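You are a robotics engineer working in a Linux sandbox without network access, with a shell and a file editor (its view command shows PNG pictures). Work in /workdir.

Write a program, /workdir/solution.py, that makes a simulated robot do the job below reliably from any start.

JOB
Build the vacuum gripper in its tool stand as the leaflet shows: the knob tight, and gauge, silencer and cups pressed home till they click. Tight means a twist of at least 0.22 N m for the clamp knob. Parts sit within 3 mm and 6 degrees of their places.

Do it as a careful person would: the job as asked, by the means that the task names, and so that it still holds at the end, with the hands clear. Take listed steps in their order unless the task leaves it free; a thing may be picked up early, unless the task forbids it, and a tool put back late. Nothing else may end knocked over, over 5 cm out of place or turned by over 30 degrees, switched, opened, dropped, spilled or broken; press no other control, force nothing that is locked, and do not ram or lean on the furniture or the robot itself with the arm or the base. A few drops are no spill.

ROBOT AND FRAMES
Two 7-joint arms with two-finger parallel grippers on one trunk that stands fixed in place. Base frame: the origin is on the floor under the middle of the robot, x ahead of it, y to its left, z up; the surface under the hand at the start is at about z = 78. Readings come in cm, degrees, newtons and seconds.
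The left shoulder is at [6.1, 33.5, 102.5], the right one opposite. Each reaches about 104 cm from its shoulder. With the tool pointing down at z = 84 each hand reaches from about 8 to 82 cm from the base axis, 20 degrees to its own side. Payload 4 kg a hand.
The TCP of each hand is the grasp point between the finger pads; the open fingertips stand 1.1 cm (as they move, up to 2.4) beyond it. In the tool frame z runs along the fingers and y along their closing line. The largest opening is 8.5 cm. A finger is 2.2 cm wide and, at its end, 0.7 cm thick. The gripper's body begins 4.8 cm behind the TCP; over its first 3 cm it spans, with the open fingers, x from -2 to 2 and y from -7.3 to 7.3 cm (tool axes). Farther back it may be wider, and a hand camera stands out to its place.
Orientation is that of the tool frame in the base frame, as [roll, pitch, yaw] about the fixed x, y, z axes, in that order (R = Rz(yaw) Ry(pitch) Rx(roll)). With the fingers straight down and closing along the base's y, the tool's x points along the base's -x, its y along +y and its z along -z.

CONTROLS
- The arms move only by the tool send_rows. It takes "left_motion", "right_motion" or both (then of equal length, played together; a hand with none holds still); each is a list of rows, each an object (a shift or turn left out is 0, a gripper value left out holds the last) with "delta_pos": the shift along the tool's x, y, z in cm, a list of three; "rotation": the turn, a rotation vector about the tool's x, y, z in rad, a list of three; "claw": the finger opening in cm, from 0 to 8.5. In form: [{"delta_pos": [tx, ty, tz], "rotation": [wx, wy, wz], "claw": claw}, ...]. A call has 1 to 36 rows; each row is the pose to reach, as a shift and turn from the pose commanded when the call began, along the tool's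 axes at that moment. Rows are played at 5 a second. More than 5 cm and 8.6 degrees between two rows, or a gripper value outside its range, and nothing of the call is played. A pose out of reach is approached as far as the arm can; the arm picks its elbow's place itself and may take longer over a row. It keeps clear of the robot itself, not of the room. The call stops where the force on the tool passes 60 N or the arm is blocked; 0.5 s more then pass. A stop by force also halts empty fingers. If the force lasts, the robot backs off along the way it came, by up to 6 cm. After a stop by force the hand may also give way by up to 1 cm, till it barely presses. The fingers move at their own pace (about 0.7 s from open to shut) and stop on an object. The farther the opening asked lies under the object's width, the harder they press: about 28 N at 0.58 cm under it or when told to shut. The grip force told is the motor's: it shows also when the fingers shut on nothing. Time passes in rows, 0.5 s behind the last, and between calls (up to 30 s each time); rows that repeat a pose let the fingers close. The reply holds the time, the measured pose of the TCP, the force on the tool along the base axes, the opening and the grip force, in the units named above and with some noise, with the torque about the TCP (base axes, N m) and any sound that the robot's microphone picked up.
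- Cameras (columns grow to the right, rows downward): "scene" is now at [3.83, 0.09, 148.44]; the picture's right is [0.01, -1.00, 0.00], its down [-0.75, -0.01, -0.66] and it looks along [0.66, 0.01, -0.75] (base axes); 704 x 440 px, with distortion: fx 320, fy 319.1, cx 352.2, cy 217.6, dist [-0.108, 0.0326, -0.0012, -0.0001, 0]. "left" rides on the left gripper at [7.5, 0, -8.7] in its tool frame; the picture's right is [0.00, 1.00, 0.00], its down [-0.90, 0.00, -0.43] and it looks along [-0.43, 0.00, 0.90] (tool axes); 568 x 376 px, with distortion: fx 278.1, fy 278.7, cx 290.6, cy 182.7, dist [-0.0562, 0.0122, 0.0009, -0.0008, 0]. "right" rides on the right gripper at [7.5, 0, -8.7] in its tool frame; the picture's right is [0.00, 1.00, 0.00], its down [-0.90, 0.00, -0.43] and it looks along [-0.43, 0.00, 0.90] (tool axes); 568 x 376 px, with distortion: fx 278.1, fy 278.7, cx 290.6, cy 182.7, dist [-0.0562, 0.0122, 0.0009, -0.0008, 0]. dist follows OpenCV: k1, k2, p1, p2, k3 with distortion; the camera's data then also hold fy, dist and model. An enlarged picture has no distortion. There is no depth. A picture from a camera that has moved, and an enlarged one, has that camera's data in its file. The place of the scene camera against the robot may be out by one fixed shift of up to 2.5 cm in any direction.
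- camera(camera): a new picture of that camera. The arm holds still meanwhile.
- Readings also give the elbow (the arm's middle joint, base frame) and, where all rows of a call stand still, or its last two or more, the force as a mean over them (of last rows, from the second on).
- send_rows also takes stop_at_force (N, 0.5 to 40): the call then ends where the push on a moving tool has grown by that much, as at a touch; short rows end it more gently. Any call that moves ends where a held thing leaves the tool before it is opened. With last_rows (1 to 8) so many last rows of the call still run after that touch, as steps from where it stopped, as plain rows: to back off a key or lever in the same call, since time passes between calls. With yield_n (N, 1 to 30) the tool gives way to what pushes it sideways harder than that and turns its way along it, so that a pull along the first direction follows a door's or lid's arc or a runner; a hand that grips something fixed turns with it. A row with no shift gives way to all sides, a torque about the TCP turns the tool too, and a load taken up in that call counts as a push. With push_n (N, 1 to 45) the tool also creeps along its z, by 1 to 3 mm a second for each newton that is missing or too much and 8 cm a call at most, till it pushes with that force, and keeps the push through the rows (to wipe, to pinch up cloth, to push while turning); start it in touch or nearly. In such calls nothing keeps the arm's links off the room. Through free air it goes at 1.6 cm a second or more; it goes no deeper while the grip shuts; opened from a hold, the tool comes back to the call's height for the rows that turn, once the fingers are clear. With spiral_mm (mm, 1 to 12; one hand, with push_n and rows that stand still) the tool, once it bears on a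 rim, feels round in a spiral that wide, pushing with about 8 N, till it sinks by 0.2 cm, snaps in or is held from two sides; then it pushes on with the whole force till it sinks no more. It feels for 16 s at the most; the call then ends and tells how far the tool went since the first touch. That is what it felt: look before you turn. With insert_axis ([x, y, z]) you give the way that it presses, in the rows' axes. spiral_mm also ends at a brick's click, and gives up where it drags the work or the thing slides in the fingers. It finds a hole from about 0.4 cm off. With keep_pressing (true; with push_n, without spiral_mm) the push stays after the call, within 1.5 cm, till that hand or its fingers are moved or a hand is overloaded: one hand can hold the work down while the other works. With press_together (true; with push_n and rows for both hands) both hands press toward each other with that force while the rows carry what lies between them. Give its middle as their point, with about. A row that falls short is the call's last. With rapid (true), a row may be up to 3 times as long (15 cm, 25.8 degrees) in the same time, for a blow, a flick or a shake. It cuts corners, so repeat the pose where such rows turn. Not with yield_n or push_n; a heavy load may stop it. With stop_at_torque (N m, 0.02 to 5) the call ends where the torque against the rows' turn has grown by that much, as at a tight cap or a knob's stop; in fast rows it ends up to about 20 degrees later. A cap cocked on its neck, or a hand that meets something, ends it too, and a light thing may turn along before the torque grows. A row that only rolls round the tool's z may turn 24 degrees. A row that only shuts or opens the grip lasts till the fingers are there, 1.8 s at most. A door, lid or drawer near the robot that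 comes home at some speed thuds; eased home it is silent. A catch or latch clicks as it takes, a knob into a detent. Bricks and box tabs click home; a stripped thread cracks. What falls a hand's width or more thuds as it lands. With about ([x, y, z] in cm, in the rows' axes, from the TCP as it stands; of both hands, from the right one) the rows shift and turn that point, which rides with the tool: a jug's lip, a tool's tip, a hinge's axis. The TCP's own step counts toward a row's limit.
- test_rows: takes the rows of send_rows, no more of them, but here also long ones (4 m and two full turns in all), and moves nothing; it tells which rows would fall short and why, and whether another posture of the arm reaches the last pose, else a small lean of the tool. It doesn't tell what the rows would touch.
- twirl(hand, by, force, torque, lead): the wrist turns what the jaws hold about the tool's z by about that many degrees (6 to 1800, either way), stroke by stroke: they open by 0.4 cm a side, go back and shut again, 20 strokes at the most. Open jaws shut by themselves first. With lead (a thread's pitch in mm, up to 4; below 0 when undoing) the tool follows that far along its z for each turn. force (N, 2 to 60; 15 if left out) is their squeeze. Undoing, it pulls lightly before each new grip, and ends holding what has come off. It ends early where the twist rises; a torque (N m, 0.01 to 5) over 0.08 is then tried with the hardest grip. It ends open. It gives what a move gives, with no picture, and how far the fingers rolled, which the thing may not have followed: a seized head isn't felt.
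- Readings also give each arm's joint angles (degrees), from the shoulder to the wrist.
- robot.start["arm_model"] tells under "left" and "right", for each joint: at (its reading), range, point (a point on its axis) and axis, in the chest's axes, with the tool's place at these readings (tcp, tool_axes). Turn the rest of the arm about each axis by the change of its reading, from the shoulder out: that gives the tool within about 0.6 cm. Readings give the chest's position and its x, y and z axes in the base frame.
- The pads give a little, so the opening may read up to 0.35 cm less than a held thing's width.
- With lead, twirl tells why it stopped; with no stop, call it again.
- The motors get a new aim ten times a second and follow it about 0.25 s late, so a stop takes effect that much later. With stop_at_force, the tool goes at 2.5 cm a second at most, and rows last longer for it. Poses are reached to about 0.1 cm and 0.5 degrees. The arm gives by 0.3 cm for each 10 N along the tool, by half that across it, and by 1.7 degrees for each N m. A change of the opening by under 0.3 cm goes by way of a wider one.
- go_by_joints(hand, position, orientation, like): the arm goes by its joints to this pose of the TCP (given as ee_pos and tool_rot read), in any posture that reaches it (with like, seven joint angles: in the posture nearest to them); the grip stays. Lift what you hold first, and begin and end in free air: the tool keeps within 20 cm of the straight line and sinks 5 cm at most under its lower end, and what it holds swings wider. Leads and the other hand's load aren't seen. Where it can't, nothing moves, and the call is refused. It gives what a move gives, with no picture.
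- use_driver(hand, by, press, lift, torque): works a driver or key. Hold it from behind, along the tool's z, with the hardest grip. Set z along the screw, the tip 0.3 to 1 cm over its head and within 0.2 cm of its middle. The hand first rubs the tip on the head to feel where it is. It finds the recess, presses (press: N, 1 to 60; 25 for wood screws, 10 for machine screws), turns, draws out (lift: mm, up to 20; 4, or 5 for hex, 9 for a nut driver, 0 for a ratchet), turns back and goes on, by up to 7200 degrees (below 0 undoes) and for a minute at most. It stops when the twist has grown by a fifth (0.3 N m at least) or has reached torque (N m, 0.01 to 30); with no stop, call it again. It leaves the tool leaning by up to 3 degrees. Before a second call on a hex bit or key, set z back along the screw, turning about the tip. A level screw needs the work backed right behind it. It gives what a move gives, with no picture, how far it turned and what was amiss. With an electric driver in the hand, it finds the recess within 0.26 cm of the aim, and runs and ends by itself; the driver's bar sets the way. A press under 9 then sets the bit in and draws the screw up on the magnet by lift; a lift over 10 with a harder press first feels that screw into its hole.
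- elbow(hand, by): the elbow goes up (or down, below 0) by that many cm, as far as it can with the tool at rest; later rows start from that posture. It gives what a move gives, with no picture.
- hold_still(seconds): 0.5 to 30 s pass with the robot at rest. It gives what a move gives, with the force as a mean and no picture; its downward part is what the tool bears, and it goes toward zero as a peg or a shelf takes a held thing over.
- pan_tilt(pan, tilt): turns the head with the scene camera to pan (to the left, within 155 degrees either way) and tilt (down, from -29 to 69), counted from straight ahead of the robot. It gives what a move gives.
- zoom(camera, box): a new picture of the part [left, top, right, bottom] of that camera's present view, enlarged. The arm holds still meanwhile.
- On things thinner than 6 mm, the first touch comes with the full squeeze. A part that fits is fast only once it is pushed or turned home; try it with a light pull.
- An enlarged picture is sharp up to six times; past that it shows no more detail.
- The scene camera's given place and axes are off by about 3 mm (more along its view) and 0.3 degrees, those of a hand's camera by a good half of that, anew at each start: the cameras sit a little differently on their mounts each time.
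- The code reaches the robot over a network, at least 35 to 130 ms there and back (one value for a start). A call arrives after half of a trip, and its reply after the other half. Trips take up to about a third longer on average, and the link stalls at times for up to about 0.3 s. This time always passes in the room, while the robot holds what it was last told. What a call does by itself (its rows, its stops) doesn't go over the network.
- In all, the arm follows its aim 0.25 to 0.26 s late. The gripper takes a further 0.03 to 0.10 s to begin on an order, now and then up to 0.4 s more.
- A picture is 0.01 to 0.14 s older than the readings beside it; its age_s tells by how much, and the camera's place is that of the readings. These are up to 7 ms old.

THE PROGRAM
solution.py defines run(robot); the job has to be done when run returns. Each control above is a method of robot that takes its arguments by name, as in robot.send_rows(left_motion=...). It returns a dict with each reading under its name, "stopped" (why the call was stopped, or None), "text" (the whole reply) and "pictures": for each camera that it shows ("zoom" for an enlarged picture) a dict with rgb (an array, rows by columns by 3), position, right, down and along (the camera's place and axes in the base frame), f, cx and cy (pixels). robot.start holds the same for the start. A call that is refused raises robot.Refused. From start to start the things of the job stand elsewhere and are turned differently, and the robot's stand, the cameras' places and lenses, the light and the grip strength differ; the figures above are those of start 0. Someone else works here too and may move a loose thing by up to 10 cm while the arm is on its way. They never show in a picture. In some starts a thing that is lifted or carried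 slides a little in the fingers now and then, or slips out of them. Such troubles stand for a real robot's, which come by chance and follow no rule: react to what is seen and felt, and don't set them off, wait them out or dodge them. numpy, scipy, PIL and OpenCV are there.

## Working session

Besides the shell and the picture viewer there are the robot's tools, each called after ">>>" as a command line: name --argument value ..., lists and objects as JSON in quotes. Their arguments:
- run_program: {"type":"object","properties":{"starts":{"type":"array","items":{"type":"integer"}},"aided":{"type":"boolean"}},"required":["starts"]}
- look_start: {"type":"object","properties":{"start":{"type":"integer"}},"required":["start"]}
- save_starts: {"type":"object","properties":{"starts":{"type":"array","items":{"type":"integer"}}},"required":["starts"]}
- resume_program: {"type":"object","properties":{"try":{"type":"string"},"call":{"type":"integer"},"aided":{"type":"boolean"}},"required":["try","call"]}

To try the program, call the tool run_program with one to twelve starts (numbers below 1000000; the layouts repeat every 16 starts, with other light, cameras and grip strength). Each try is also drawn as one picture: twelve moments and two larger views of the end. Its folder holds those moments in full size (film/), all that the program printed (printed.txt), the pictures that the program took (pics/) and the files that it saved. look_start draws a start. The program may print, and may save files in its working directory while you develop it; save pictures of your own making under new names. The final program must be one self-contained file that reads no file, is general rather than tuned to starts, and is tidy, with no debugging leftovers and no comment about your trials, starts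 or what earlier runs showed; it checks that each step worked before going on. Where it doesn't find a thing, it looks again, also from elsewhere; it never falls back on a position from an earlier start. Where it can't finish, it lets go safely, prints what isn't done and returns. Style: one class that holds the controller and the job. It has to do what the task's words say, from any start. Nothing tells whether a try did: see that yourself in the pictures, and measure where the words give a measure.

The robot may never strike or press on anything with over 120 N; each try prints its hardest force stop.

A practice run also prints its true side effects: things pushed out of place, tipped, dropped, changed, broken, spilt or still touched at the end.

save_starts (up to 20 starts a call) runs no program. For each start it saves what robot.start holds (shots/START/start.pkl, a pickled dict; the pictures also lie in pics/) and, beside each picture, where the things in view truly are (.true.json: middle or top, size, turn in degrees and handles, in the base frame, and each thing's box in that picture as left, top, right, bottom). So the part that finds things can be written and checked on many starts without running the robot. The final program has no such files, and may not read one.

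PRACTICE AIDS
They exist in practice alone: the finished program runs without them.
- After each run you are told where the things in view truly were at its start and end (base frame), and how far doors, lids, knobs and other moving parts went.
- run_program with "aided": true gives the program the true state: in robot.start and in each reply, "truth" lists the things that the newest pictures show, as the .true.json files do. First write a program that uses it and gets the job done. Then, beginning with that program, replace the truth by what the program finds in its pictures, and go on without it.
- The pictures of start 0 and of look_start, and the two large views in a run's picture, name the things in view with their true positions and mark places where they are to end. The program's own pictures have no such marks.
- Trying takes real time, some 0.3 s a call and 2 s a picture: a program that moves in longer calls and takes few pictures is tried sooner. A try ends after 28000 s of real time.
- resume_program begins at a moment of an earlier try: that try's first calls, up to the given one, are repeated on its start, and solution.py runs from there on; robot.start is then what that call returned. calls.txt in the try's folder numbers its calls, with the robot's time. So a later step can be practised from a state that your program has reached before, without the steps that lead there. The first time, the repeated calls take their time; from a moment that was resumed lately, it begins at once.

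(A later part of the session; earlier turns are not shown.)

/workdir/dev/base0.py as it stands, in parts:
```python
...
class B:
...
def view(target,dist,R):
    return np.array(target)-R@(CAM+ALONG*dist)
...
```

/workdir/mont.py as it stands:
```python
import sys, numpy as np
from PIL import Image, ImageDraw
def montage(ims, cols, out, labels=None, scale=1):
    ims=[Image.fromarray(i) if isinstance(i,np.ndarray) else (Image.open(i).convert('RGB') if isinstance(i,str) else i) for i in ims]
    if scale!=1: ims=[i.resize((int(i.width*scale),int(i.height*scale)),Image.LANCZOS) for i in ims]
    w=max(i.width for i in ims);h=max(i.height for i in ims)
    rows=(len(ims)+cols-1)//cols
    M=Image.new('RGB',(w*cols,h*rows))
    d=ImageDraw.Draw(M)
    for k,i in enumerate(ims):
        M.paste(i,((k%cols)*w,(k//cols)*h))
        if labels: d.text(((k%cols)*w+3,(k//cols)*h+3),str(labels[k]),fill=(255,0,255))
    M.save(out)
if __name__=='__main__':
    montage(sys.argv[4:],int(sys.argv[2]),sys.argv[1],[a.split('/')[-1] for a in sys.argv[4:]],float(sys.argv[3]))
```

```bash
cd /workdir; cat > dev/p0_head.py <<'EOF'
"""Builds the vacuum gripper in its tool stand, step by step as the leaflet shows.

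Lengths are in cm, angles in degrees, and poses are 4 x 4 matrices. Every part has a small solid
model. The models serve to find the parts in the hand cameras' pictures, to measure them to a
fraction of a millimetre, and to keep the hands clear of them.
"""
from types import SimpleNamespace as Bag

import cv2
import numpy as np
from scipy.spatial import ConvexHull, cKDTree
from scipy.spatial.transform import Rotation

# --------------------------------------------------------------------------------------- poses

UP = np.array([0.0, 0.0, 1.0])


def pose(shift=(0, 0, 0), turn=(0, 0, 0)):
    """The pose with this shift and this rotation vector."""
    out = np.eye(4)
    out[:3, :3] = cv2.Rodrigues(np.radians(np.asarray(turn, float)))[0]
    out[:3, 3] = shift
    return out


def inverse(a):
    out = np.eye(4)
    out[:3, :3] = a[:3, :3].T
    out[:3, 3] = -a[:3, :3].T @ a[:3, 3]
    return out


def carry(a, points):
    return np.asarray(points, float) @ a[:3, :3].T + a[:3, 3]


def shifted(a, shift):
    out = a.copy()
    out[:3, 3] += shift
    return out


def turn_of(a):
    return Rotation.from_matrix(a[:3, :3]).as_rotvec(degrees=True)


def unit(v):
    return v / np.maximum(np.linalg.norm(v, axis=-1, keepdims=True), 1e-9)


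def angle(u, v):
    return float(np.degrees(np.arccos(np.clip(unit(u) @ unit(v), -1, 1))))


def wrap(degrees):
    return (degrees + 180) % 360 - 180


def swing(u, v):
    """The shortest turn that brings direction u to direction v."""
    axis = np.cross(u, v)
    return pose(turn=unit(axis if np.linalg.norm(axis) > 1e-9 else np.array([1.0, 0, 0])) * angle(u, v))


def heading(a):
    return float(np.degrees(np.arctan2(a[1, 0], a[0, 0])))


EOF
cat > dev/p1_shapes.py <<'EOF'
# -------------------------------------------------------------------------------------- shapes


def circle(radius, z, at=(0, 0), count=24):
    a = (np.arange(count) + 0.5) * 2 * np.pi / count
    return np.c_[at[0] + radius * np.cos(a), at[1] + radius * np.sin(a), np.full(count, z)]


def ring(radius, z, at=(0, 0)):
    """A round edge: points on it, their tangents, and the length that each stands for."""
    count = int(np.clip(radius * 40, 16, 72))
    points = circle(radius, z, at, count)
    tangents = unit(np.cross(UP, points - [at[0], at[1], z]))
    return Bag(edges=np.c_[points, tangents, np.full(count, 2 * np.pi * radius / count)])


def line(a, b):
    a, b = np.array(a, float), np.array(b, float)
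    length = np.linalg.norm(b - a)
    count = int(np.clip(length * 5, 3, 36))
    points = a + np.outer((np.arange(count) + 0.5) / count, b - a)
    return np.c_[points, np.tile((b - a) / length, (count, 1)), np.full(count, length / count)]


def frame(xs, ys, z):
    """The four edges of a level rectangle."""
    c = [(xs[0], ys[0], z), (xs[1], ys[0], z), (xs[1], ys[1], z), (xs[0], ys[1], z)]
    return Bag(edges=np.vstack([line(c[i - 1], c[i]) for i in range(4)]))


def corners(xs, ys, zs):
    return np.array([(x, y, z) for x in xs for y in ys for z in zs], float)


def brick(colour, xs, ys, zs):
    uprights = [line((x, y, zs[0]), (x, y, zs[1])) for x in xs for y in ys]
    edges = np.vstack([frame(xs, ys, z).edges for z in zs] + uprights)
    return Bag(colour=colour, corners=corners(xs, ys, zs), edges=edges)


def turned(colour, profile, at=(0, 0), rims=()):
    """A convex body of revolution from (radius, z) pairs; rims lists the pairs that are sharp edges."""
    edges = np.vstack([ring(*profile[i], at).edges for i in rims] + [np.zeros((0, 7))])
    return Bag(colour=colour, corners=np.vstack([circle(r, z, at) for r, z in profile]), edges=edges,
               flanks=[(*at, *profile[i], *profile[i + 1]) for i in range(len(profile) - 1)])


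def plain(colour, points):
    """A convex body that hides and blocks, but whose edges are not looked for."""
    return Bag(colour=colour, corners=np.asarray(points, float))


def paint(colour, points):
    return Bag(colour=colour, spots=np.asarray(points, float))


def planes_of(points):
    equations = ConvexHull(points).equations
    return equations[np.unique(equations.round(4), axis=0, return_index=True)[1]]


def skin_of(points, spacing):
    """Evenly strewn points on the hull of a convex body."""
    triangles = points[ConvexHull(points).simplices]
    sides = triangles[:, 1:] - triangles[:, :1]
    areas = np.cumsum(np.linalg.norm(np.cross(sides[:, 0], sides[:, 1]), axis=1) / 2)
    count = max(int(areas[-1] / spacing ** 2), 8)
    which = np.searchsorted(areas, (np.arange(count) + 0.5) * areas[-1] / count)
    uv = np.outer(np.arange(1, count + 1), [0.7548777, 0.5698403]) % 1
    uv = np.where(uv.sum(1, keepdims=True) > 1, 1 - uv, uv)
    return triangles[which, 0] + np.einsum('nk,nkd->nd', uv, sides[which])


def shape(*pieces):
    """Joins bodies, edges and paint into one model."""
    bodies = [p for p in pieces if hasattr(p, 'corners')]
    hulls = [planes_of(b.corners) for b in bodies]
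    skins = [(b.colour, skin_of(b.corners, 0.4)) for b in bodies]
    spots = skins + [(p.colour, p.spots) for p in pieces if hasattr(p, 'spots')]
    spots = [(colour, points) for colour, points in spots if colour]
    every = np.vstack([b.corners for b in bodies])
    middle = (every.min(0) + every.max(0)) / 2
    return Bag(planes=np.vstack(hulls), first=np.cumsum([0] + [len(h) for h in hulls[:-1]]),
               edges=np.vstack([getattr(p, 'edges', np.zeros((0, 7))) for p in pieces]),
               flanks=np.array([f for p in pieces for f in getattr(p, 'flanks', [])]).reshape(-1, 6),
               spots=np.vstack([points for _, points in spots] + [np.zeros((0, 3))]),
               colours=np.array([colour for colour, points in spots for _ in points]),
               skin=np.vstack([points for _, points in skins] + [every[ConvexHull(every).vertices]]),
               corners=every, middle=middle, radius=np.linalg.norm(every - middle, axis=1).max(),
               top=every[:, 2].max())


def distance(model, points):
    """About how far the points (in the model's frame) are from it; below 0 inside."""
    heights = points @ model.planes[:, :3].T + model.planes[:, 3]
    return np.maximum.reduceat(heights, model.first, axis=1).min(1)


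def hidden(model, eye, points, margin=-0.015):
    """Which points the model, grown by the margin, hides from the eye (all in the model's frame)."""
    normals = model.planes[:, :3].astype(np.float32)
    room = (margin - model.planes[:, 3] - normals @ eye).astype(np.float32)
    rate = (points - eye).astype(np.float32) @ normals.T
    share = room / np.where(np.abs(rate) < 1e-7, 1e-7, rate)
    enter = np.maximum.reduceat(np.where(rate < 0, share, 0), model.first, axis=1)
    leave = np.minimum.reduceat(np.where(rate >= 0, share, 1), model.first, axis=1)
    return (np.maximum(enter, 0) < np.minimum(leave, 1)).any(1)


def edges_from(model, eye):
    """The model's edges and outlines that can be seen from the eye."""
    found = [model.edges]
    for x, y, r0, z0, r1, z1 in model.flanks:
        out, up = z1 - z0, r0 - r1
        cosine = (out * r0 - up * (eye[2] - z0)) / (out * np.hypot(eye[0] - x, eye[1] - y) + 1e-9)
        if abs(cosine) < 1:
            for a in np.arctan2(eye[1] - y, eye[0] - x) + np.arccos(cosine) * np.array([-1, 1]):
                found.append(line(*[(x + r * np.cos(a), y + r * np.sin(a), z) for r, z in ((r0, z0), (r1, z1))]))
    edges = np.vstack(found)
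    return edges[~hidden(model, eye, edges[:, :3])]


EOF
cat > dev/p2_parts.py <<'EOF'
def pin(at, radius, tip, foot, neck, top):
    return turned('steel', [(radius, foot), (radius, neck), (tip, top)], at, rims=[0])


def nipples():
    return [pin((x, 0), 0.4, 0.22, 1.4, 3.8, 4.2) for x in (-7.4, 7.4)]


MODELS = {
    'stand': shape(
        brick('dark', (-8.5, 8.5), (-5.5, 5.5), (0, 1.6)),
        frame((-7.5, 7.5), (-5.0, -4.2), 1.6), frame((-2.35, 2.35), (-1.75, 1.75), 1.6)),
    'flange': shape(
        plain('', corners((-2.0, 2.0), (-1.4, 1.4), (0, 0.8))),
        turned('steel', [(2.8, 0.8), (2.8, 1.4)], rims=[0, 1]), pin((0, 0), 0.4, 0.3, 1.4, 6.6, 6.8), ring(0.3, 6.8),
        *[pin((x, 0), 0.25, 0.12, 1.4, 2.0, 2.3) for x in (-1.9, 1.9)]),
    'block': shape(
        brick('blue', (-7.2, 7.2), (-1.7, 1.7), (0, 2.4)), ring(0.46, 2.4),
        *[ring(0.31, 2.4, (x, 0)) for x in (-1.9, 1.9)],
        *[ring(r, 2.4, (x, 0)) for x in (-5.6, 5.6) for r in (0.56, 1.35)],
        *[pin((x, x), 0.23, 0.1, 2.4, 2.85, 3.1) for x in (-1.3, 1.3)]),
    'black': shape(
        brick('dark', (-8.5, -1.15), (-1.1, 1.1), (0, 1.4)), brick('dark', (1.15, 8.5), (-1.1, 1.1), (0, 1.4)),
        brick('dark', (-1.15, 1.15), (-1.1, 1.1), (0, 0.7)), ring(0.46, 0.7),
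        *[ring(0.29, 1.4, (x, 0)) for x in (-1.85, 1.85)], *nipples()),
    'orange': shape(
        brick('orange', (-8.5, -1.15), (-1.1, 1.1), (0, 1.4)), brick('orange', (1.15, 8.5), (-1.1, 1.1), (0, 1.4)),
        brick('orange', (-1.15, 1.15), (-1.1, 1.1), (0.7, 1.4)), ring(0.46, 1.4), *nipples()),
    'knob': shape(
        turned('red', [(0.9, 0), (0.9, 0.4)]),
        turned('red', [(1.66, 0.4), (1.66, 1.8), (1.6, 1.9)], rims=[0, 1, 2]), ring(0.42, 1.9)),
    'gauge': shape(
        turned('steel', [(0.35, 0), (0.46, 0.2), (0.46, 1.0)], rims=[0]),
        plain('brass', np.vstack([circle(0.7, 1.0), circle(0.7, 2.4)])),
        turned('white', [(1.6, 2.4), (1.6, 3.95)], rims=[0, 1]), ring(0.17, 3.95)),
    'silencer': shape(
        turned('steel', [(0.35, 0), (0.46, 0.2), (0.46, 1.0)], rims=[0]),
        plain('brass', np.vstack([circle(0.82, 1.0), circle(0.82, 1.5)])),
        turned('brass', [(0.85, 1.5), (0.85, 3.8), (0.8, 4.0), (0.7, 4.1), (0.55, 4.15)], rims=[4])),
    'sleeve': shape(
        turned('brass', [(0.8, 0), (0.88, 0.08), (0.88, 1.72), (0.8, 1.8)], rims=[1, 2, 3]), ring(0.47, 1.8), ring(0.47, 0)),
    'cup': shape(
        turned('green', [(0.88, 0), (0.88, 0.8)], rims=[0]),
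        turned('green', [(0.88, 0.8), (1.33, 1.1), (1.33, 1.2), (1.0, 1.5)], rims=[1, 2]),
        turned('green', [(1.0, 1.5), (1.45, 1.8), (1.45, 1.9), (1.1, 2.2)], rims=[1, 2]),
        turned('green', [(1.1, 2.2), (1.65, 2.7)], rims=[1])),
}


EOF
cat > dev/p3_fit.py <<'EOF'
# ------------------------------------------------------------------------------------ pictures


def project(view, points):
    local = carry(inverse(view.pose), points)
    return view.centre + view.f * local[..., :2] / np.maximum(local[..., 2:], 0.1)


def sample(image, pixels):
    """The image's values at an (n, m, 2) array of pixels; 0 outside of it."""
    return cv2.remap(image, pixels.astype(np.float32), None, cv2.INTER_LINEAR)


def in_sight(view, points, blockers):
    """Which points are in the picture and behind none of the blockers, given as (model, pose)."""
    pixels = project(view, points)
    seen = ((pixels > 4) & (pixels < view.size - 5)).all(1)
    for model, place in view.blockers + blockers:
        back = inverse(place)
        eye, local = carry(back, view.pose[:3, 3]), carry(back, points)
        rays = unit(local - eye)
        near = seen & (np.linalg.norm(np.cross(rays, model.middle - eye), axis=1) < model.radius + 0.1)
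        if near.any():
            seen[near] = ~hidden(model, eye, local[near], 0.0)
    return seen


def visible_edges(model, place, view, blockers):
    edges = edges_from(model, carry(inverse(place), view.pose[:3, 3]))
    return edges[in_sight(view, carry(place, edges[:, :3]), blockers)]


def match_edges(edges, place, view, reach):
    """Seeks each edge point within reach (cm) across its edge. Gives the offsets found (cm), their
    weights, and the direction in space along which each offset lies."""
    points = carry(place, edges[:, :3])
    tangents = edges[:, 3:6] @ place[:3, :3].T
    pixels = project(view, points)
    along = project(view, points + 0.01 * tangents) - pixels
    across = unit(along) @ np.array([[0, 1], [-1, 0]])
    local = carry(inverse(view.pose), points)
    scale = view.f / local[:, 2]
    span = max(reach * scale.mean(), 1.6)
    steps = np.arange(-np.ceil(2 * span) - 1, np.ceil(2 * span) + 2) / 2
    slopes = [sample(image, pixels[:, None] + steps[:, None] * across[:, None]) for image in view.slopes]
    a, b = across[:, :1, None], across[:, 1:, None]
    strength = np.linalg.norm(slopes[0] * a + slopes[1] * b, axis=2)
    aslant = np.linalg.norm(slopes[1] * a - slopes[0] * b, axis=2)
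    low, mid, high = strength[:, :-2], strength[:, 1:-1], strength[:, 2:]
    clear = np.maximum(mid - 1.5 * aslant[:, 1:-1] - view.grain, 0)
    merit = (mid >= low) * (mid > high) * clear / (clear + 4)
    rows = np.arange(len(edges))
    best = (merit * np.exp(-(steps[1:-1] / span) ** 2)).argmax(1)
    low, mid, high = low[rows, best], mid[rows, best], high[rows, best]
    offset = steps[best + 1] + 0.25 * (high - low) / np.maximum(2 * mid - low - high, 1e-6)
    ways = np.c_[across, -(across * local[:, :2]).sum(1) / local[:, 2]] @ view.pose[:3, :3].T
    length = edges[:, 6] * np.linalg.norm(along, axis=1) / (0.01 * scale)
    return Bag(points=points, ways=ways, offset=offset / scale, merit=merit[rows, best], length=length,
               span=span / scale.mean(), pixel=1 / scale.mean())


def equations(match, about):
    """Weighted linear equations of the match for a small shift and turn (radians) in the frame about."""
    ways = match.ways @ about[:3, :3]
    rows = np.c_[ways, np.cross(carry(inverse(about), match.points), ways)]
    trust = match.merit * match.length / (1 + (match.offset / (0.35 * match.span)) ** 2) ** 2
    weight = np.sqrt(trust) / (0.004 + 0.5 * match.pixel)
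    return rows * weight[:, None], match.offset * weight


def fit(model, place, views, slack, blockers=(), reach=0.3):
    """Moves the model till its edges lie on the pictures' edges. slack holds how far the given pose may
    be off: three shifts and three turns about the model's middle, along the model's axes."""
    centre = pose(model.middle)
    stiffness = 1 / np.r_[slack[:3], np.radians(slack[3:])]
    first = place
    for level in np.geomspace(reach, 0.03, 4):
        edges = [visible_edges(model, place, view, list(blockers)) for view in views]
        for _ in range(3):
            matches = [match_edges(e, place, v, level) for e, v in zip(edges, views) if len(e)]
            back = inverse(place @ centre) @ first @ centre
            system = [equations(m, place @ centre) for m in matches]
            system.append((np.diag(stiffness), stiffness * np.r_[back[:3, 3], np.radians(turn_of(back))]))
            step = np.linalg.lstsq(*[np.concatenate(s) for s in zip(*system)], rcond=None)[0]
            place = place @ centre @ pose(step[:3], np.degrees(step[3:])) @ inverse(centre)
    length = sum(m.length.sum() for m in matches)
    found = sum((m.length * np.minimum(m.merit * 3, 1) * (np.abs(m.offset) < 0.015 + m.pixel)).sum() for m in matches)
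    return place, found / max(length, 3.0)


EOF
cat > dev/util.py <<'EOF'
import pickle, glob, sys, os
sys.path.insert(0,'/workdir')
from mont import montage
def load_src(*names):
    g={}
    exec(compile(''.join(open(f'/workdir/dev/{n}.py').read() for n in names),'src','exec'),g)
    return g
import numpy as np, cv2
from types import SimpleNamespace as Bag
def mkview(pic, corr=np.eye(4)):
    T=np.eye(4); R=np.c_[pic['right'],pic['down'],pic['along']]; u,_,v=np.linalg.svd(R); T[:3,:3]=u@v; T[:3,3]=pic['position']
    img=cv2.GaussianBlur(pic['rgb'].astype(np.float32),(0,0),0.8)
    sl=[cv2.Scharr(img,-1,1,0)/32,cv2.Scharr(img,-1,0,1)/32]
    return Bag(raw=T,pose=T@corr,f=pic['f'],centre=np.array([pic['cx'],pic['cy']]),size=np.array(img.shape[1::-1]),rgb=pic['rgb'],slopes=sl,grain=1.0,blockers=[])
def overlay(g,model,place,view,blockers=(),crop=True,size=420,img=None):
    e=g['visible_edges'](model,place,view,list(blockers))
    px=g['project'](view,g['carry'](place,e[:,:3])) if len(e) else np.zeros((0,2))
    im=view.rgb if img is None else img
    allp=g['project'](view,g['carry'](place,model.corners))
    lo=np.clip(allp.min(0)-15,0,view.size-20).astype(int); hi=np.clip(allp.max(0)+15,lo+20,view.size).astype(int)
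    if not crop: lo=np.array([0,0]); hi=view.size
    k=size/max(hi-lo)
    im=cv2.resize(np.ascontiguousarray(im[lo[1]:hi[1],lo[0]:hi[0]]),None,fx=k,fy=k,interpolation=cv2.INTER_CUBIC)
    for p in (px-lo+0.5)*k-0.5: cv2.circle(im,(int(p[0]*16),int(p[1]*16)),14,(255,0,255),-1,cv2.LINE_AA,4)
    return im
EOF
cat > dev/t1.py <<'EOF'
from util import *
g=load_src('p0_head','p1_shapes','p2_parts','p3_fit'); globals().update(g)
S=pickle.load(open('../runs/004_start6/shots.pkl','rb'))+pickle.load(open('../runs/005_start6/shots.pkl','rb'))
P={'stand':pose((62.9,2.7,78),(0,0,-89)),'flange':pose((51.1,3.3,78),(0,0,-24)),'block':pose((51.1,36.4,78.4),(0,0,90)),'black':pose((77.9,32.8,78),(0,0,110)),'orange':pose((70.8,14.7,78),(0,0,-1)),
'sleeve':pose((46.6,-8,78)),'knob':pose((72.3,5.5,78)),'gauge':pose((58.4,-23.1,78.4)),'silencer':pose((51.4,-4.3,78)),'cup':pose((58.3,-14,78.4))}
def calib(model,place,views,corr=np.eye(4),verbose=True):
    first=place
    for level in (0.6,0.4,0.25,0.15,0.08,0.05,0.04):
        for v in views: v.pose=v.raw@corr
        edges=[visible_edges(model,place,v,[]) for v in views]
        for _ in range(3):
            A=[];B=[]
            for e,v in zip(edges,views):
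                v.pose=v.raw@corr
                m=match_edges(e,place,v,level)
                a,b=equations(m,place); c,_=equations(m,v.pose)
                A.append(np.c_[a,-c]);B.append(b)
            st=1/np.r_[5,5,.3,np.radians([.05,.05,20]),.2,.2,.2,np.radians([.2,.2,.2])]
            back=inverse(place)@first
            A.append(np.diag(st));B.append(st*np.r_[back[:3,3],np.radians(turn_of(back)),-corr[:3,3],-np.radians(turn_of(corr))])
            A=np.vstack(A)
            x=np.linalg.lstsq(A,np.concatenate(B),rcond=None)[0]
            place=place@pose(x[:3],np.degrees(x[3:6])); corr=corr@pose(x[6:9],np.degrees(x[9:]))
    sd=np.sqrt(np.diag(np.linalg.inv(A.T@A)))
    if verbose: print(place[:3,3].round(3),turn_of(place).round(2),'corr',corr[:3,3].round(3),turn_of(corr).round(3),'sd',sd[[0,1,2,6,7,8]].round(3),np.degrees(sd[9:]).round(3))
    return place,corr
if __name__=='__main__':
  for h in ('left','right'):
    V=[mkview(s['pic']) for s in S[34:] if s['name']=='stand' and s['hand']==h]
    p,c=calib(MODELS['stand'],P['stand'],V)
    for v in V:
        q,sc=fit(MODELS['stand'],p,[v],[1,1,1e-3,1e-3,1e-3,5],reach=0.1)
        print('  ',(q[:3,3]-p[:3,3]).round(3),turn_of(inverse(p)@q).round(2),round(sc,2))
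  montage([overlay(g,MODELS['stand'],p,v,size=600) for v in V[:4]],2,'../pics/m.png')
EOF
cd dev; time python3 t1.py
```

```text
[62.976  2.612 78.085] [-4.000e-02 -1.000e-02 -8.893e+01] corr [ 0.138 -0.069 -0.086] [-0.258 -0.197 -0.295] sd [0.005 0.003 0.019 0.038 0.031 0.021] [0.063 0.085 0.08 ]
   [ 0.007  0.002 -0.   ] [-0.    0.    0.04] 0.82
   [-0.006  0.006  0.   ] [0.   0.   0.02] 0.91
   [ 0.003 -0.012  0.   ] [-0.   -0.    0.01] 0.94
   [ 0.013 -0.011  0.   ] [-0.    0.   -0.09] 0.91
   [-0.006  0.002  0.   ] [ 0.   -0.   -0.02] 0.9
[62.884  2.783 77.834] [-2.000e-02  1.000e-02 -8.929e+01] corr [ 0.185 -0.041 -0.195] [-0.272 -0.039 -0.057] sd [0.005 0.003 0.021 0.049 0.032 0.022] [0.063 0.109 0.158]
   [-0.003  0.012 -0.   ] [-0.  0. -0.] 0.85
   [0.    0.002 0.   ] [ 0. -0. -0.] 0.92
   [0.01  0.008 0.   ] [-0.  0.  0.] 0.9
   [ 0.02  -0.003  0.   ] [-0.   -0.    0.04] 0.92
   [ 0.005 -0.017 -0.   ] [ 0.  0. -0.] 0.93
real	0m3.583s
user	0m3.739s
sys	0m0.486s
```

View /workdir/pics/m.png

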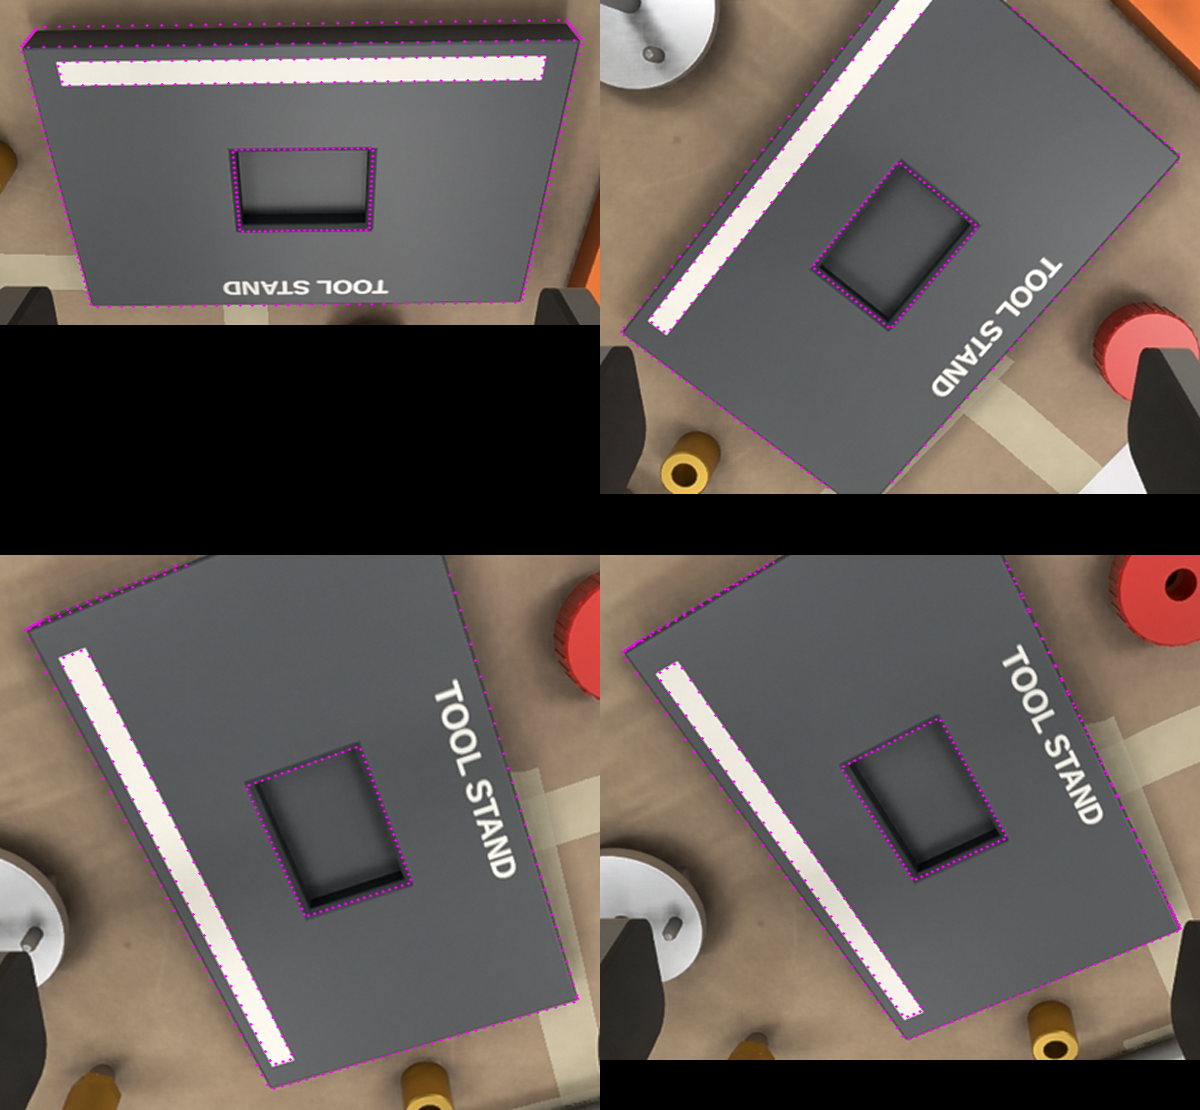

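```bash
cd /workdir/dev; cat > t2.py <<'EOF'
from t1 import *
C={}
for h in ('left','right'):
    V=[mkview(s['pic']) for s in S[34:] if s['name']=='stand' and s['hand']==h]
    C[h]=calib(MODELS['stand'],P['stand'],V,verbose=False)[1]
def groups(model):
    E=model.edges; out=[]; i=0
    while i<len(E):
        j=i+1
        while j<len(E) and abs(E[j,6]-E[i,6])<1e-9 and abs(np.linalg.norm(E[j,:3]-E[j-1,:3])-E[i,6])<0.02*E[i,6] and E[j,3:6]@E[j-1,3:6]>0.85: j+=1
        out.append(E[i:j]); i=j
    return out
def measure(n,V,p,level=0.08):
    model=MODELS[n]
    def solve(sets,basis,label):
        A=[];B=[];ln=0;mer=0
        for e,v in sets:
            if len(e)==0: continue
            e=e[in_sight(v,carry(p,e[:,:3]),[])]
            if len(e)==0: continue
            m=match_edges(e,p,v,level); w=m.ways@p[:3,:3]
            a=np.stack([(w*b).sum(1) for b in basis(e)],1)
            A.append(np.c_[a,m.offset,m.merit]); 
        if not A: return
        A=np.vstack(A); k=A.shape[1]-2; x=np.zeros(k)
        for s in (0.08,0.05,0.03,0.02,0.015,0.015):
            w=np.sqrt(A[:,-1])/(1+((A[:,k]-A[:,:k]@x)/s)**2)
            x=np.linalg.lstsq(np.vstack([A[:,:k]*w[:,None],0.2*np.eye(k)]),np.r_[A[:,k]*w,np.zeros(k)],rcond=None)[0]
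        print('  ',label,x.round(3),'n',len(A),'inl %.2f merit %.2f'%(np.mean((np.abs(A[:,k]-A[:,:k]@x)<0.02)&(A[:,-1]>0.1)),A[:,-1].mean()))
    for G in groups(model):
        sets=[(G[~hidden(model,carry(inverse(p),v.pose[:3,3]),G[:,:3])],v) for v in V]
        c=G[:,:3].mean(0)
        if abs(G[0,3:6]@G[len(G)//4,3:6])<0.9:
            r=np.linalg.norm(G[0,:3]-c)
            bs=(lambda e:[unit(e[:,:3]-c),np.tile(UP,(len(e),1))]) if np.hypot(*c[:2])<0.1 else (lambda e:[unit(e[:,:3]-c),np.tile(UP,(len(e),1)),np.tile(unit(c*[1,1,0]),(len(e),1))])
            solve(sets,bs,f'ring r={r:.2f} c={c.round(2)} dr,dz,(dout)')
        else:
            ax=[i for i in range(3) if abs(G[0,3+i])<0.5]
            if abs(G[0,5])<0.5 and G[:,6].sum()>2 and c[2]>0.1: solve(sets,lambda e:[np.tile(np.eye(3)[i],(len(e),1)) for i in ax],f'line {c.round(2)} d{ax}')
    for fl in model.flanks:
        sub=Bag(**vars(model)); sub.edges=np.zeros((0,7)); sub.flanks=np.array([fl]); sets=[]
        for v in V: sets.append((edges_from(sub,carry(inverse(p),v.pose[:3,3])),v))
        solve(sets,lambda e:[unit((e[:,:3]-[fl[0],fl[1],0])*[1,1,0])],f'flank {fl}')
ims=[]
for n in sys.argv[1:]:
    V=[mkview(s['pic'],C[s['hand']]) for s in S if s['name'].split('_')[0]==n and (n!='stand' or s['hand']=='left')]
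    p,sc=fit(MODELS[n],P[n],V,[1,1,.3,.1,.1,3 if n in('stand','flange','block','black','orange') else 1e-3],reach=0.3)
    print(n,len(V),(p[:3,3]-P[n][:3,3]).round(3),turn_of(inverse(P[n])@p).round(2),round(sc,2))
    measure(n,V,p)
    ims+=[overlay(g,MODELS[n],p,v,size=330) for v in (V[0],V[1],V[-1])]
montage(ims,3,'../pics/m.png')
EOF
python3 t2.py sleeve silencer cup gauge knob
```

```text
sleeve 4 [-0.05   0.087 -0.134] [-0. -0.  0.] 0.76
   ring r=0.88 c=[-0.   -0.    0.08] dr,dz,(dout) [ 0.018 -0.024] n 70 inl 0.76 merit 0.61
   ring r=0.88 c=[-0.   -0.    1.72] dr,dz,(dout) [0.013 0.009] n 130 inl 0.76 merit 0.81
   ring r=0.80 c=[-0.  -0.   1.8] dr,dz,(dout) [ 0.039 -0.007] n 128 inl 0.98 merit 0.81
   ring r=0.47 c=[0.  0.  1.8] dr,dz,(dout) [ 0.005 -0.004] n 72 inl 1.00 merit 0.94
   flank [0.   0.   0.8  0.   0.88 0.08] [0.025] n 6 inl 1.00 merit 0.64
   flank [0.   0.   0.88 0.08 0.88 1.72] [0.012] n 64 inl 0.75 merit 0.78
   flank [0.   0.   0.88 1.72 0.8  1.8 ] [0.029] n 12 inl 1.00 merit 0.70
silencer 4 [-0.029  0.033 -0.094] [-0.  0.  0.] 0.43
   ring r=0.35 c=[-0. -0.  0.] dr,dz,(dout) [ 0.009 -0.022] n 19 inl 0.68 merit 0.50
   ring r=0.55 c=[ 0.   -0.    4.15] dr,dz,(dout) [ 0.071 -0.025] n 88 inl 0.28 merit 0.21
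   flank [0.   0.   0.35 0.   0.46 0.2 ] [0.03] n 18 inl 0.50 merit 0.37
   flank [0.   0.   0.46 0.2  0.46 1.  ] [0.016] n 6 inl 0.33 merit 0.55
   flank [0.   0.   0.85 1.5  0.85 3.8 ] [0.027] n 88 inl 0.53 merit 0.82
   flank [0.   0.   0.85 3.8  0.8  4.  ] [0.005] n 18 inl 0.94 merit 0.83
   flank [0.  0.  0.8 4.  0.7 4.1] [-0.027] n 12 inl 0.75 merit 0.79
   flank [0.   0.   0.7  4.1  0.55 4.15] [0.002] n 6 inl 1.00 merit 0.83
cup 4 [-0.043  0.068 -0.14 ] [-0.01  0.02  0.  ] 0.8
   ring r=0.88 c=[-0. -0.  0.] dr,dz,(dout) [0.028 0.027] n 49 inl 0.90 merit 0.84
   ring r=1.33 c=[ 0.  -0.   1.1] dr,dz,(dout) [0.018 0.006] n 80 inl 0.79 merit 0.78
   ring r=1.33 c=[ 0.  -0.   1.2] dr,dz,(dout) [0.036 0.064] n 84 inl 0.55 merit 0.75
   ring r=1.45 c=[-0.   0.   1.8] dr,dz,(dout) [0.    0.008] n 88 inl 0.77 merit 0.69
   ring r=1.45 c=[-0.   0.   1.9] dr,dz,(dout) [0.014 0.044] n 93 inl 0.41 merit 0.69
   ring r=1.65 c=[-0.   0.   2.7] dr,dz,(dout) [-0.003  0.003] n 264 inl 0.86 merit 0.88
   flank [0.   0.   0.88 0.   0.88 0.8 ] [-0.008] n 6 inl 0.50 merit 0.90
   flank [0.   0.   0.88 0.8  1.33 1.1 ] [-0.002] n 6 inl 1.00 merit 0.74
   flank [0.   0.   1.33 1.1  1.33 1.2 ] [0.021] n 12 inl 0.75 merit 0.92
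   flank [0.   0.   1.   1.5  1.45 1.8 ] [0.032] n 6 inl 0.50 merit 0.72
   flank [0.   0.   1.45 1.8  1.45 1.9 ] [0.] n 12 inl 0.75 merit 0.90
   flank [0.   0.   1.45 1.9  1.1  2.2 ] [0.043] n 2 inl 0.50 merit 0.41
   flank [0.   0.   1.1  2.2  1.65 2.7 ] [-0.02] n 6 inl 0.17 merit 0.58
gauge 4 [-0.047  0.052 -0.132] [-0.    0.01 -0.  ] 0.67
   ring r=0.35 c=[-0. -0.  0.] dr,dz,(dout) [-0.017 -0.001] n 19 inl 0.53 merit 0.54
   ring r=1.60 c=[-0.  -0.   2.4] dr,dz,(dout) [ 0.018 -0.014] n 106 inl 0.18 merit 0.32
   ring r=1.60 c=[-0.   -0.    3.95] dr,dz,(dout) [-0.012 -0.003] n 256 inl 0.69 merit 0.86
   ring r=0.17 c=[-0.    0.    3.95] dr,dz,(dout) [0.002 0.041] n 64 inl 0.73 merit 0.85
   flank [0.   0.   0.35 0.   0.46 0.2 ] [-0.012] n 18 inl 0.56 merit 0.44
   flank [0.   0.   0.46 0.2  0.46 1.  ] [0.009] n 8 inl 0.50 merit 0.70
   flank [0.   0.   1.6  2.4  1.6  3.95] [-0.017] n 42 inl 0.21 merit 0.73
knob 4 [ 0.063 -0.029  0.112] [ 0.   -0.03 -0.  ] 0.59
   ring r=1.66 c=[-0.   0.   0.4] dr,dz,(dout) [0.008 0.081] n 138 inl 0.72 merit 0.66
   ring r=1.66 c=[-0.   0.   1.8] dr,dz,(dout) [0.02  0.009] n 228 inl 0.57 merit 0.83
   ring r=1.60 c=[-0.  -0.   1.9] dr,dz,(dout) [ 0.043 -0.022] n 256 inl 0.84 merit 0.86
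   ring r=0.42 c=[-0.   0.   1.9] dr,dz,(dout) [ 0.014 -0.028] n 64 inl 0.83 merit 0.93
   flank [0.   0.   1.66 0.4  1.66 1.8 ] [0.001] n 56 inl 0.66 merit 0.86
   flank [0.   0.   1.66 1.8  1.6  1.9 ] [0.026] n 24 inl 0.62 merit 0.86
```

View /workdir/pics/m.png

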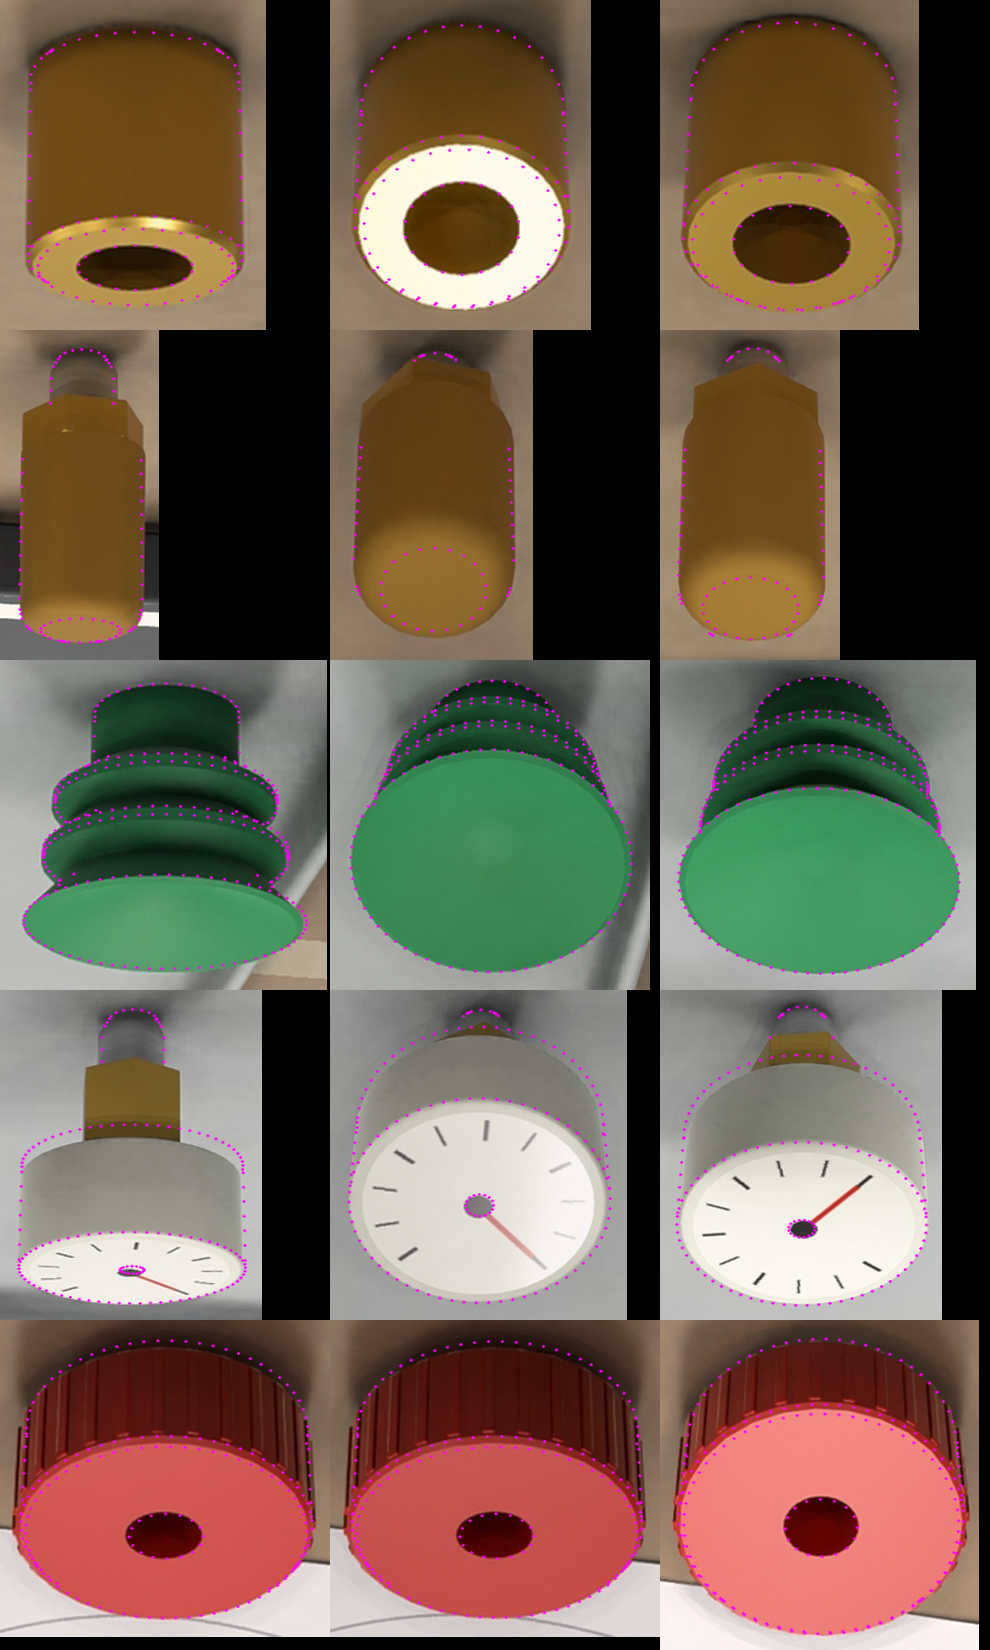

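```bash
cd /workdir/dev; python3 - <<'EOF'
s=open('p1_shapes.py').read()
s=s.replace('''def ring(radius, z, at=(0, 0)):
    """A round edge: points on it, their tangents, and the length that each stands for."""
    count = int(np.clip(radius * 40, 16, 72))
    points = circle(radius, z, at, count)
    tangents = unit(np.cross(UP, points - [at[0], at[1], z]))
    return Bag(edges=np.c_[points, tangents, np.full(count, 2 * np.pi * radius / count)])
''','''def ring(radius, z, at=(0, 0), faces=((0, 0), (0, 0))):
    """A round edge. Each row holds a point, its tangent, the length that it stands for and, for an edge
    that shows only as an outline, the normals of its two faces (given here as outward and upward part)."""
    count = int(np.clip(radius * 40, 16, 72))
    points = circle(radius, z, at, count)
    outward = unit(points - [at[0], at[1], z])
    normals = [out * outward + up * UP for out, up in faces]
    return Bag(edges=np.c_[points, np.cross(UP, outward), np.full(count, 2 * np.pi * radius / count), *normals])
''')
s=s.replace("np.full(count, length / count)]","np.full(count, length / count), np.zeros((count, 6))]")
s=s.replace('''    edges = np.vstack([ring(*profile[i], at).edges for i in rims] + [np.zeros((0, 7))])
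    return Bag(colour=colour, corners=np.vstack([circle(r, z, at) for r, z in profile]), edges=edges,
               flanks=[(*at, *profile[i], *profile[i + 1]) for i in range(len(profile) - 1)])
''','''    flanks = [(*at, *a, *b) for a, b in zip(profile, profile[1:])]
    faces = [(0, -1)] + [(z1 - z0, r0 - r1) for _, _, r0, z0, r1, z1 in flanks] + [(0, 1)]
    rings = [ring(r, z, at) if i in rims else ring(r, z, at, faces[i:i + 2]) for i, (r, z) in enumerate(profile)]
    return Bag(colour=colour, corners=np.vstack([circle(r, z, at) for r, z in profile]), flanks=flanks,
               edges=np.vstack([r.edges for r in rings]))
''')
s=s.replace("np.zeros((0, 7))","np.zeros((0, 13))")
s=s.replace('''    found = [model.edges]
''','''    rays = model.edges[:, :3] - eye
    found = [model.edges[(rays * model.edges[:, 7:10]).sum(1) * (rays * model.edges[:, 10:]).sum(1) <= 0]]
''')
open('p1_shapes.py','w').write(s)
s=open('p2_parts.py').read()
a=s.index("    'knob': shape(")
s=s[:a]+'''    'knob': shape(
        turned('red', [(0.9, 0), (0.9, 0.5)]),
        turned('red', [(1.69, 0.5), (1.69, 1.84), (1.64, 1.9)], rims=[2]), ring(0.435, 1.9)),
    'gauge': shape(
        stem(), plain('brass', np.vstack([circle(0.72, 1.0), circle(0.72, 2.6)])),
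        turned('white', [(1.595, 2.6), (1.595, 3.95)], rims=[1]), ring(0.17, 3.99)),
    'silencer': shape(
        stem(), plain('brass', np.vstack([circle(0.85, 1.0), circle(0.85, 1.55)])),
        turned('brass', [(0.885, 1.55), (0.885, 3.8), (0.8, 4.0), (0.6, 4.15)])),
    'sleeve': shape(
        turned('brass', [(0.84, 0), (0.895, 0.06), (0.895, 1.74), (0.84, 1.8)], rims=[0, 3]),
        ring(0.475, 1.8), ring(0.475, 0)),
    'cup': shape(
        turned('green', [(0.88, 0), (0.88, 0.8)]),
        turned('green', [(0.88, 0.8), (1.35, 1.1), (1.35, 1.26), (1.0, 1.5)], rims=[1]),
        turned('green', [(1.0, 1.5), (1.45, 1.8), (1.45, 1.95), (1.1, 2.2)], rims=[1]),
        turned('green', [(1.1, 2.2), (1.647, 2.7)], rims=[1])),
}


'''
s=s.replace('''def nipples():''','''def stem():
    return turned('steel', [(0.36, 0), (0.475, 0.2), (0.475, 1.0)])


def nipples():''').replace("(tip, top)], at, rims=[0])","(tip, top)], at, rims=[0, 2])").replace(", ring(0.3, 6.8),",",")
s=s.replace("frame((-2.35, 2.35), (-1.75, 1.75), 1.6)","frame((-2.45, 2.45), (-1.85, 1.85), 1.6)")
open('p2_parts.py','w').write(s)
s=open('t2.py').read()
s=s.replace("np.zeros((0,7))","np.zeros((0,13))").replace("        sets=[(G[~hidden(model,carry(inverse(p),v.pose[:3,3]),G[:,:3])],v) for v in V]","        sub=Bag(**vars(model)); sub.edges=G; sub.flanks=np.zeros((0,6)); sets=[(edges_from(sub,carry(inverse(p),v.pose[:3,3])),v) for v in V]")
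s=s.replace("        if not A: return","        if sum(map(len,A))<25: return")
open('t2.py','w').write(s)
EOF
python3 t2.py sleeve silencer cup gauge knob | grep -v ' c=\[ *-'; python3 t2.py stand flange block black orange | sed 's/dr,dz,(dout)//; s/  */ /g' | grep -v '\[ *-[1-9]'
```

```text
sleeve 4 [-0.069  0.106 -0.143] [-0.01 -0.    0.  ] 0.87
   ring r=0.84 c=[ 0. -0.  0.] dr,dz,(dout) [ 0.008 -0.038] n 30 inl 0.60 merit 0.67
   ring r=0.84 c=[ 0.  -0.   1.8] dr,dz,(dout) [-0.001  0.001] n 132 inl 0.86 merit 0.82
   flank [0.    0.    0.895 0.06  0.895 1.74 ] [-0.001] n 64 inl 0.66 merit 0.75
silencer 4 [ 0.004  0.074 -0.136] [-0. -0. -0.] 0.63
   flank [0.    0.    0.885 1.55  0.885 3.8  ] [-0.006] n 88 inl 0.64 merit 0.85
cup 4 [-0.06   0.089 -0.135] [-0.   -0.01  0.  ] 0.79
   ring r=1.65 c=[ 0.  -0.   2.7] dr,dz,(dout) [-0.     0.003] n 260 inl 0.73 merit 0.87
gauge 4 [-0.055  0.063 -0.141] [-0.01 -0.   -0.  ] 0.75
   flank [0.    0.    1.595 2.6   1.595 3.95 ] [-0.003] n 36 inl 0.44 merit 0.68
knob 4 [ 0.057 -0.045  0.109] [-0.01 -0.02 -0.  ] 0.93
   flank [0.   0.   1.69 0.5  1.69 1.84] [-0.009] n 48 inl 0.71 merit 0.86
stand 11 [ 0.071 -0.087 0.091] [-0.07 -0.09 0.06] 0.87
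 line [ 0. -5.5 1.6] d[1, 2] [ 0.015 -0.017] n 281 inl 0.52 merit 0.75
 line [8.5 0. 1.6] d[0, 2] [-0.012 0.002] n 226 inl 0.72 merit 0.82
 line [0. 5.5 1.6] d[1, 2] [ 0.033 -0.028] n 245 inl 0.64 merit 0.79
 line [-0. -5. 1.6] d[1, 2] [-0.017 0.005] n 288 inl 0.85 merit 0.95
 line [ 0. -4.2 1.6] d[1, 2] [0.007 0.003] n 304 inl 0.91 merit 0.95
 line [-0. -1.85 1.6 ] d[1, 2] [ 0.063 -0.038] n 264 inl 0.68 merit 0.64
 line [2.45 0. 1.6 ] d[0, 2] [0.014 0.052] n 195 inl 0.74 merit 0.75
 line [0. 1.85 1.6 ] d[1, 2] [-0.042 0.003] n 261 inl 0.79 merit 0.82
flange 9 [ 0.099 -0.045 0.053] [-0.08 -0.08 -0.37] 0.75
 ring r=2.80 c=[-0. 0. 0.8] [0. 0.045] n 228 inl 0.46 merit 0.81
 ring r=2.80 c=[-0. 0. 1.4] [-0.02 -0.018] n 580 inl 0.61 merit 0.93
 ring r=0.40 c=[-0. -0. 1.4] [-0.004 0.033] n 82 inl 0.66 merit 0.81
 ring r=0.40 c=[-0. -0. 6.6] [-0.013 -0.037] n 41 inl 0.41 merit 0.77
 ring r=0.30 c=[-0. -0. 6.8] [-0.002 -0.002] n 128 inl 0.43 merit 0.82
 ring r=0.25 c=[1.9 0. 1.4] [0.001 0.028 0.005] n 87 inl 0.55 merit 0.79
 ring r=0.25 c=[1.9 0. 2. ] [ 0.016 -0.006 0.01 ] n 40 inl 0.60 merit 0.89
 ring r=0.12 c=[ 1.9 -0. 2.3] [0.003 0.026 0.01 ] n 144 inl 0.55 merit 0.78
 flank [0. 0. 2.8 0.8 2.8 1.4] [-0.021] n 42 inl 0.52 merit 0.84
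 flank [0. 0. 0.4 1.4 0.4 6.6] [-0.009] n 448 inl 0.48 merit 0.80
 flank [0. 0. 0.4 6.6 0.3 6.8] [-0.017] n 30 inl 0.30 merit 0.66
 flank [1.9 0. 0.25 1.4 0.25 2. ] [-0.005] n 54 inl 0.54 merit 0.87
 flank [1.9 0. 0.25 2. 0.12 2.3 ] [0.035] n 36 inl 0.56 merit 0.84
block 12 [ 0.12 -0.055 0.073] [-0.11 -0.11 0.73] 0.81
 line [ 0. -1.7 2.4] d[1, 2] [0.007 0.008] n 305 inl 0.49 merit 0.91
 line [7.2 0. 2.4] d[0, 2] [-0.004 -0.002] n 103 inl 0.90 merit 0.89
 line [-0. 1.7 2.4] d[1, 2] [0.024 0.009] n 314 inl 0.64 merit 0.87
 ring r=0.46 c=[0. 0. 2.4] [-0.009 -0.001] n 185 inl 0.59 merit 0.90
 ring r=0.31 c=[1.9 0. 2.4] [-0.013 -0.002 -0. ] n 171 inl 0.65 merit 0.89
 ring r=0.56 c=[ 5.6 -0. 2.4] [0.022 0.014 0.012] n 142 inl 0.81 merit 0.93
 ring r=1.35 c=[5.6 0. 2.4] [0.012 0.017 0.012] n 364 inl 0.91 merit 0.93
 ring r=0.23 c=[1.3 1.3 2.4] [-0.015 0.005 -0.019] n 108 inl 0.57 merit 0.63
 ring r=0.23 c=[1.3 1.3 2.85] [-0.004 -0.032 -0.018] n 51 inl 0.69 merit 0.73
 ring r=0.10 c=[1.3 1.3 3.1] [-0.013 -0.028 -0.031] n 176 inl 0.57 merit 0.71
 flank [1.3 1.3 0.23 2.4 0.23 2.85] [-0.013] n 66 inl 0.61 merit 0.78
 flank [1.3 1.3 0.23 2.85 0.1 3.1 ] [-0.013] n 54 inl 0.35 merit 0.70
black 4 [ 0.042 -0.082 0.053] [-0. 0.09 -0.05] 0.76
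 line [ 1.15 -0. 1.4 ] d[0, 2] [0.024 0.022] n 44 inl 0.73 merit 0.71
 line [ 4.82 -1.1 1.4 ] d[1, 2] [0.013 0.008] n 130 inl 0.95 merit 0.81
 line [8.5 0. 1.4] d[0, 2] [-0.014 0.02 ] n 40 inl 0.93 merit 0.87
 line [4.82 1.1 1.4 ] d[1, 2] [-0.014 -0.016] n 144 inl 0.92 merit 0.79
 line [ 0. -1.1 0.7] d[1, 2] [0.037 0.009] n 31 inl 1.00 merit 0.90
 line [-0. 1.1 0.7] d[1, 2] [ 0.015 -0.016] n 36 inl 0.97 merit 0.85
 ring r=0.46 c=[0. 0. 0.7] [0.005 0.004] n 61 inl 0.69 merit 0.84
 ring r=0.29 c=[1.85 0. 1.4 ] [-0.01 0.018 -0.031] n 64 inl 0.84 merit 0.85
 ring r=0.40 c=[ 7.4 -0. 1.4] [ 0.012 0.045 -0.02 ] n 36 inl 0.19 merit 0.19
 ring r=0.22 c=[ 7.4 -0. 4.2] [-0.056 0.031 -0.112] n 64 inl 0.30 merit 0.33
 flank [7.4 0. 0.4 1.4 0.4 3.8] [-0.045] n 96 inl 0.14 merit 0.18
orange 6 [ 0.026 -0.058 0.034] [-0. -0. -0.23] 0.79
 line [ 1.15 -0. 1.4 ] d[0, 2] [-0.006 0.029] n 55 inl 0.78 merit 0.79
 line [ 4.82 -1.1 1.4 ] d[1, 2] [ 0.003 -0.01 ] n 175 inl 0.70 merit 0.83
 line [8.5 0. 1.4] d[0, 2] [0.07 0.05] n 27 inl 0.59 merit 0.50
 line [4.82 1.1 1.4 ] d[1, 2] [-0.017 0.019] n 159 inl 0.98 merit 0.85
 line [ 0. -1.1 0.7] d[1, 2] [0.021 0.031] n 55 inl 0.80 merit 0.72
 line [ 0. -1.1 1.4] d[1, 2] [ 0.042 -0.073] n 55 inl 0.75 merit 0.89
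 line [1.15 0. 1.4 ] d[0, 2] [-0.006 0.029] n 55 inl 0.78 merit 0.79
 line [-0. 1.1 1.4] d[1, 2] [-0.01 0.015] n 55 inl 1.00 merit 0.88
 ring r=0.46 c=[0. 0. 1.4] [0.008 0.051] n 90 inl 0.66 merit 0.93
 ring r=0.40 c=[ 7.4 -0. 1.4] [ 0.013 0.052 -0.104] n 37 inl 0.65 merit 0.60
 ring r=0.22 c=[ 7.4 -0. 4.2] [-0.007 -0.06 -0.012] n 48 inl 0.23 merit 0.48
 flank [7.4 0. 0.4 1.4 0.4 3.8] [0.015] n 78 inl 0.26 merit 0.57
```

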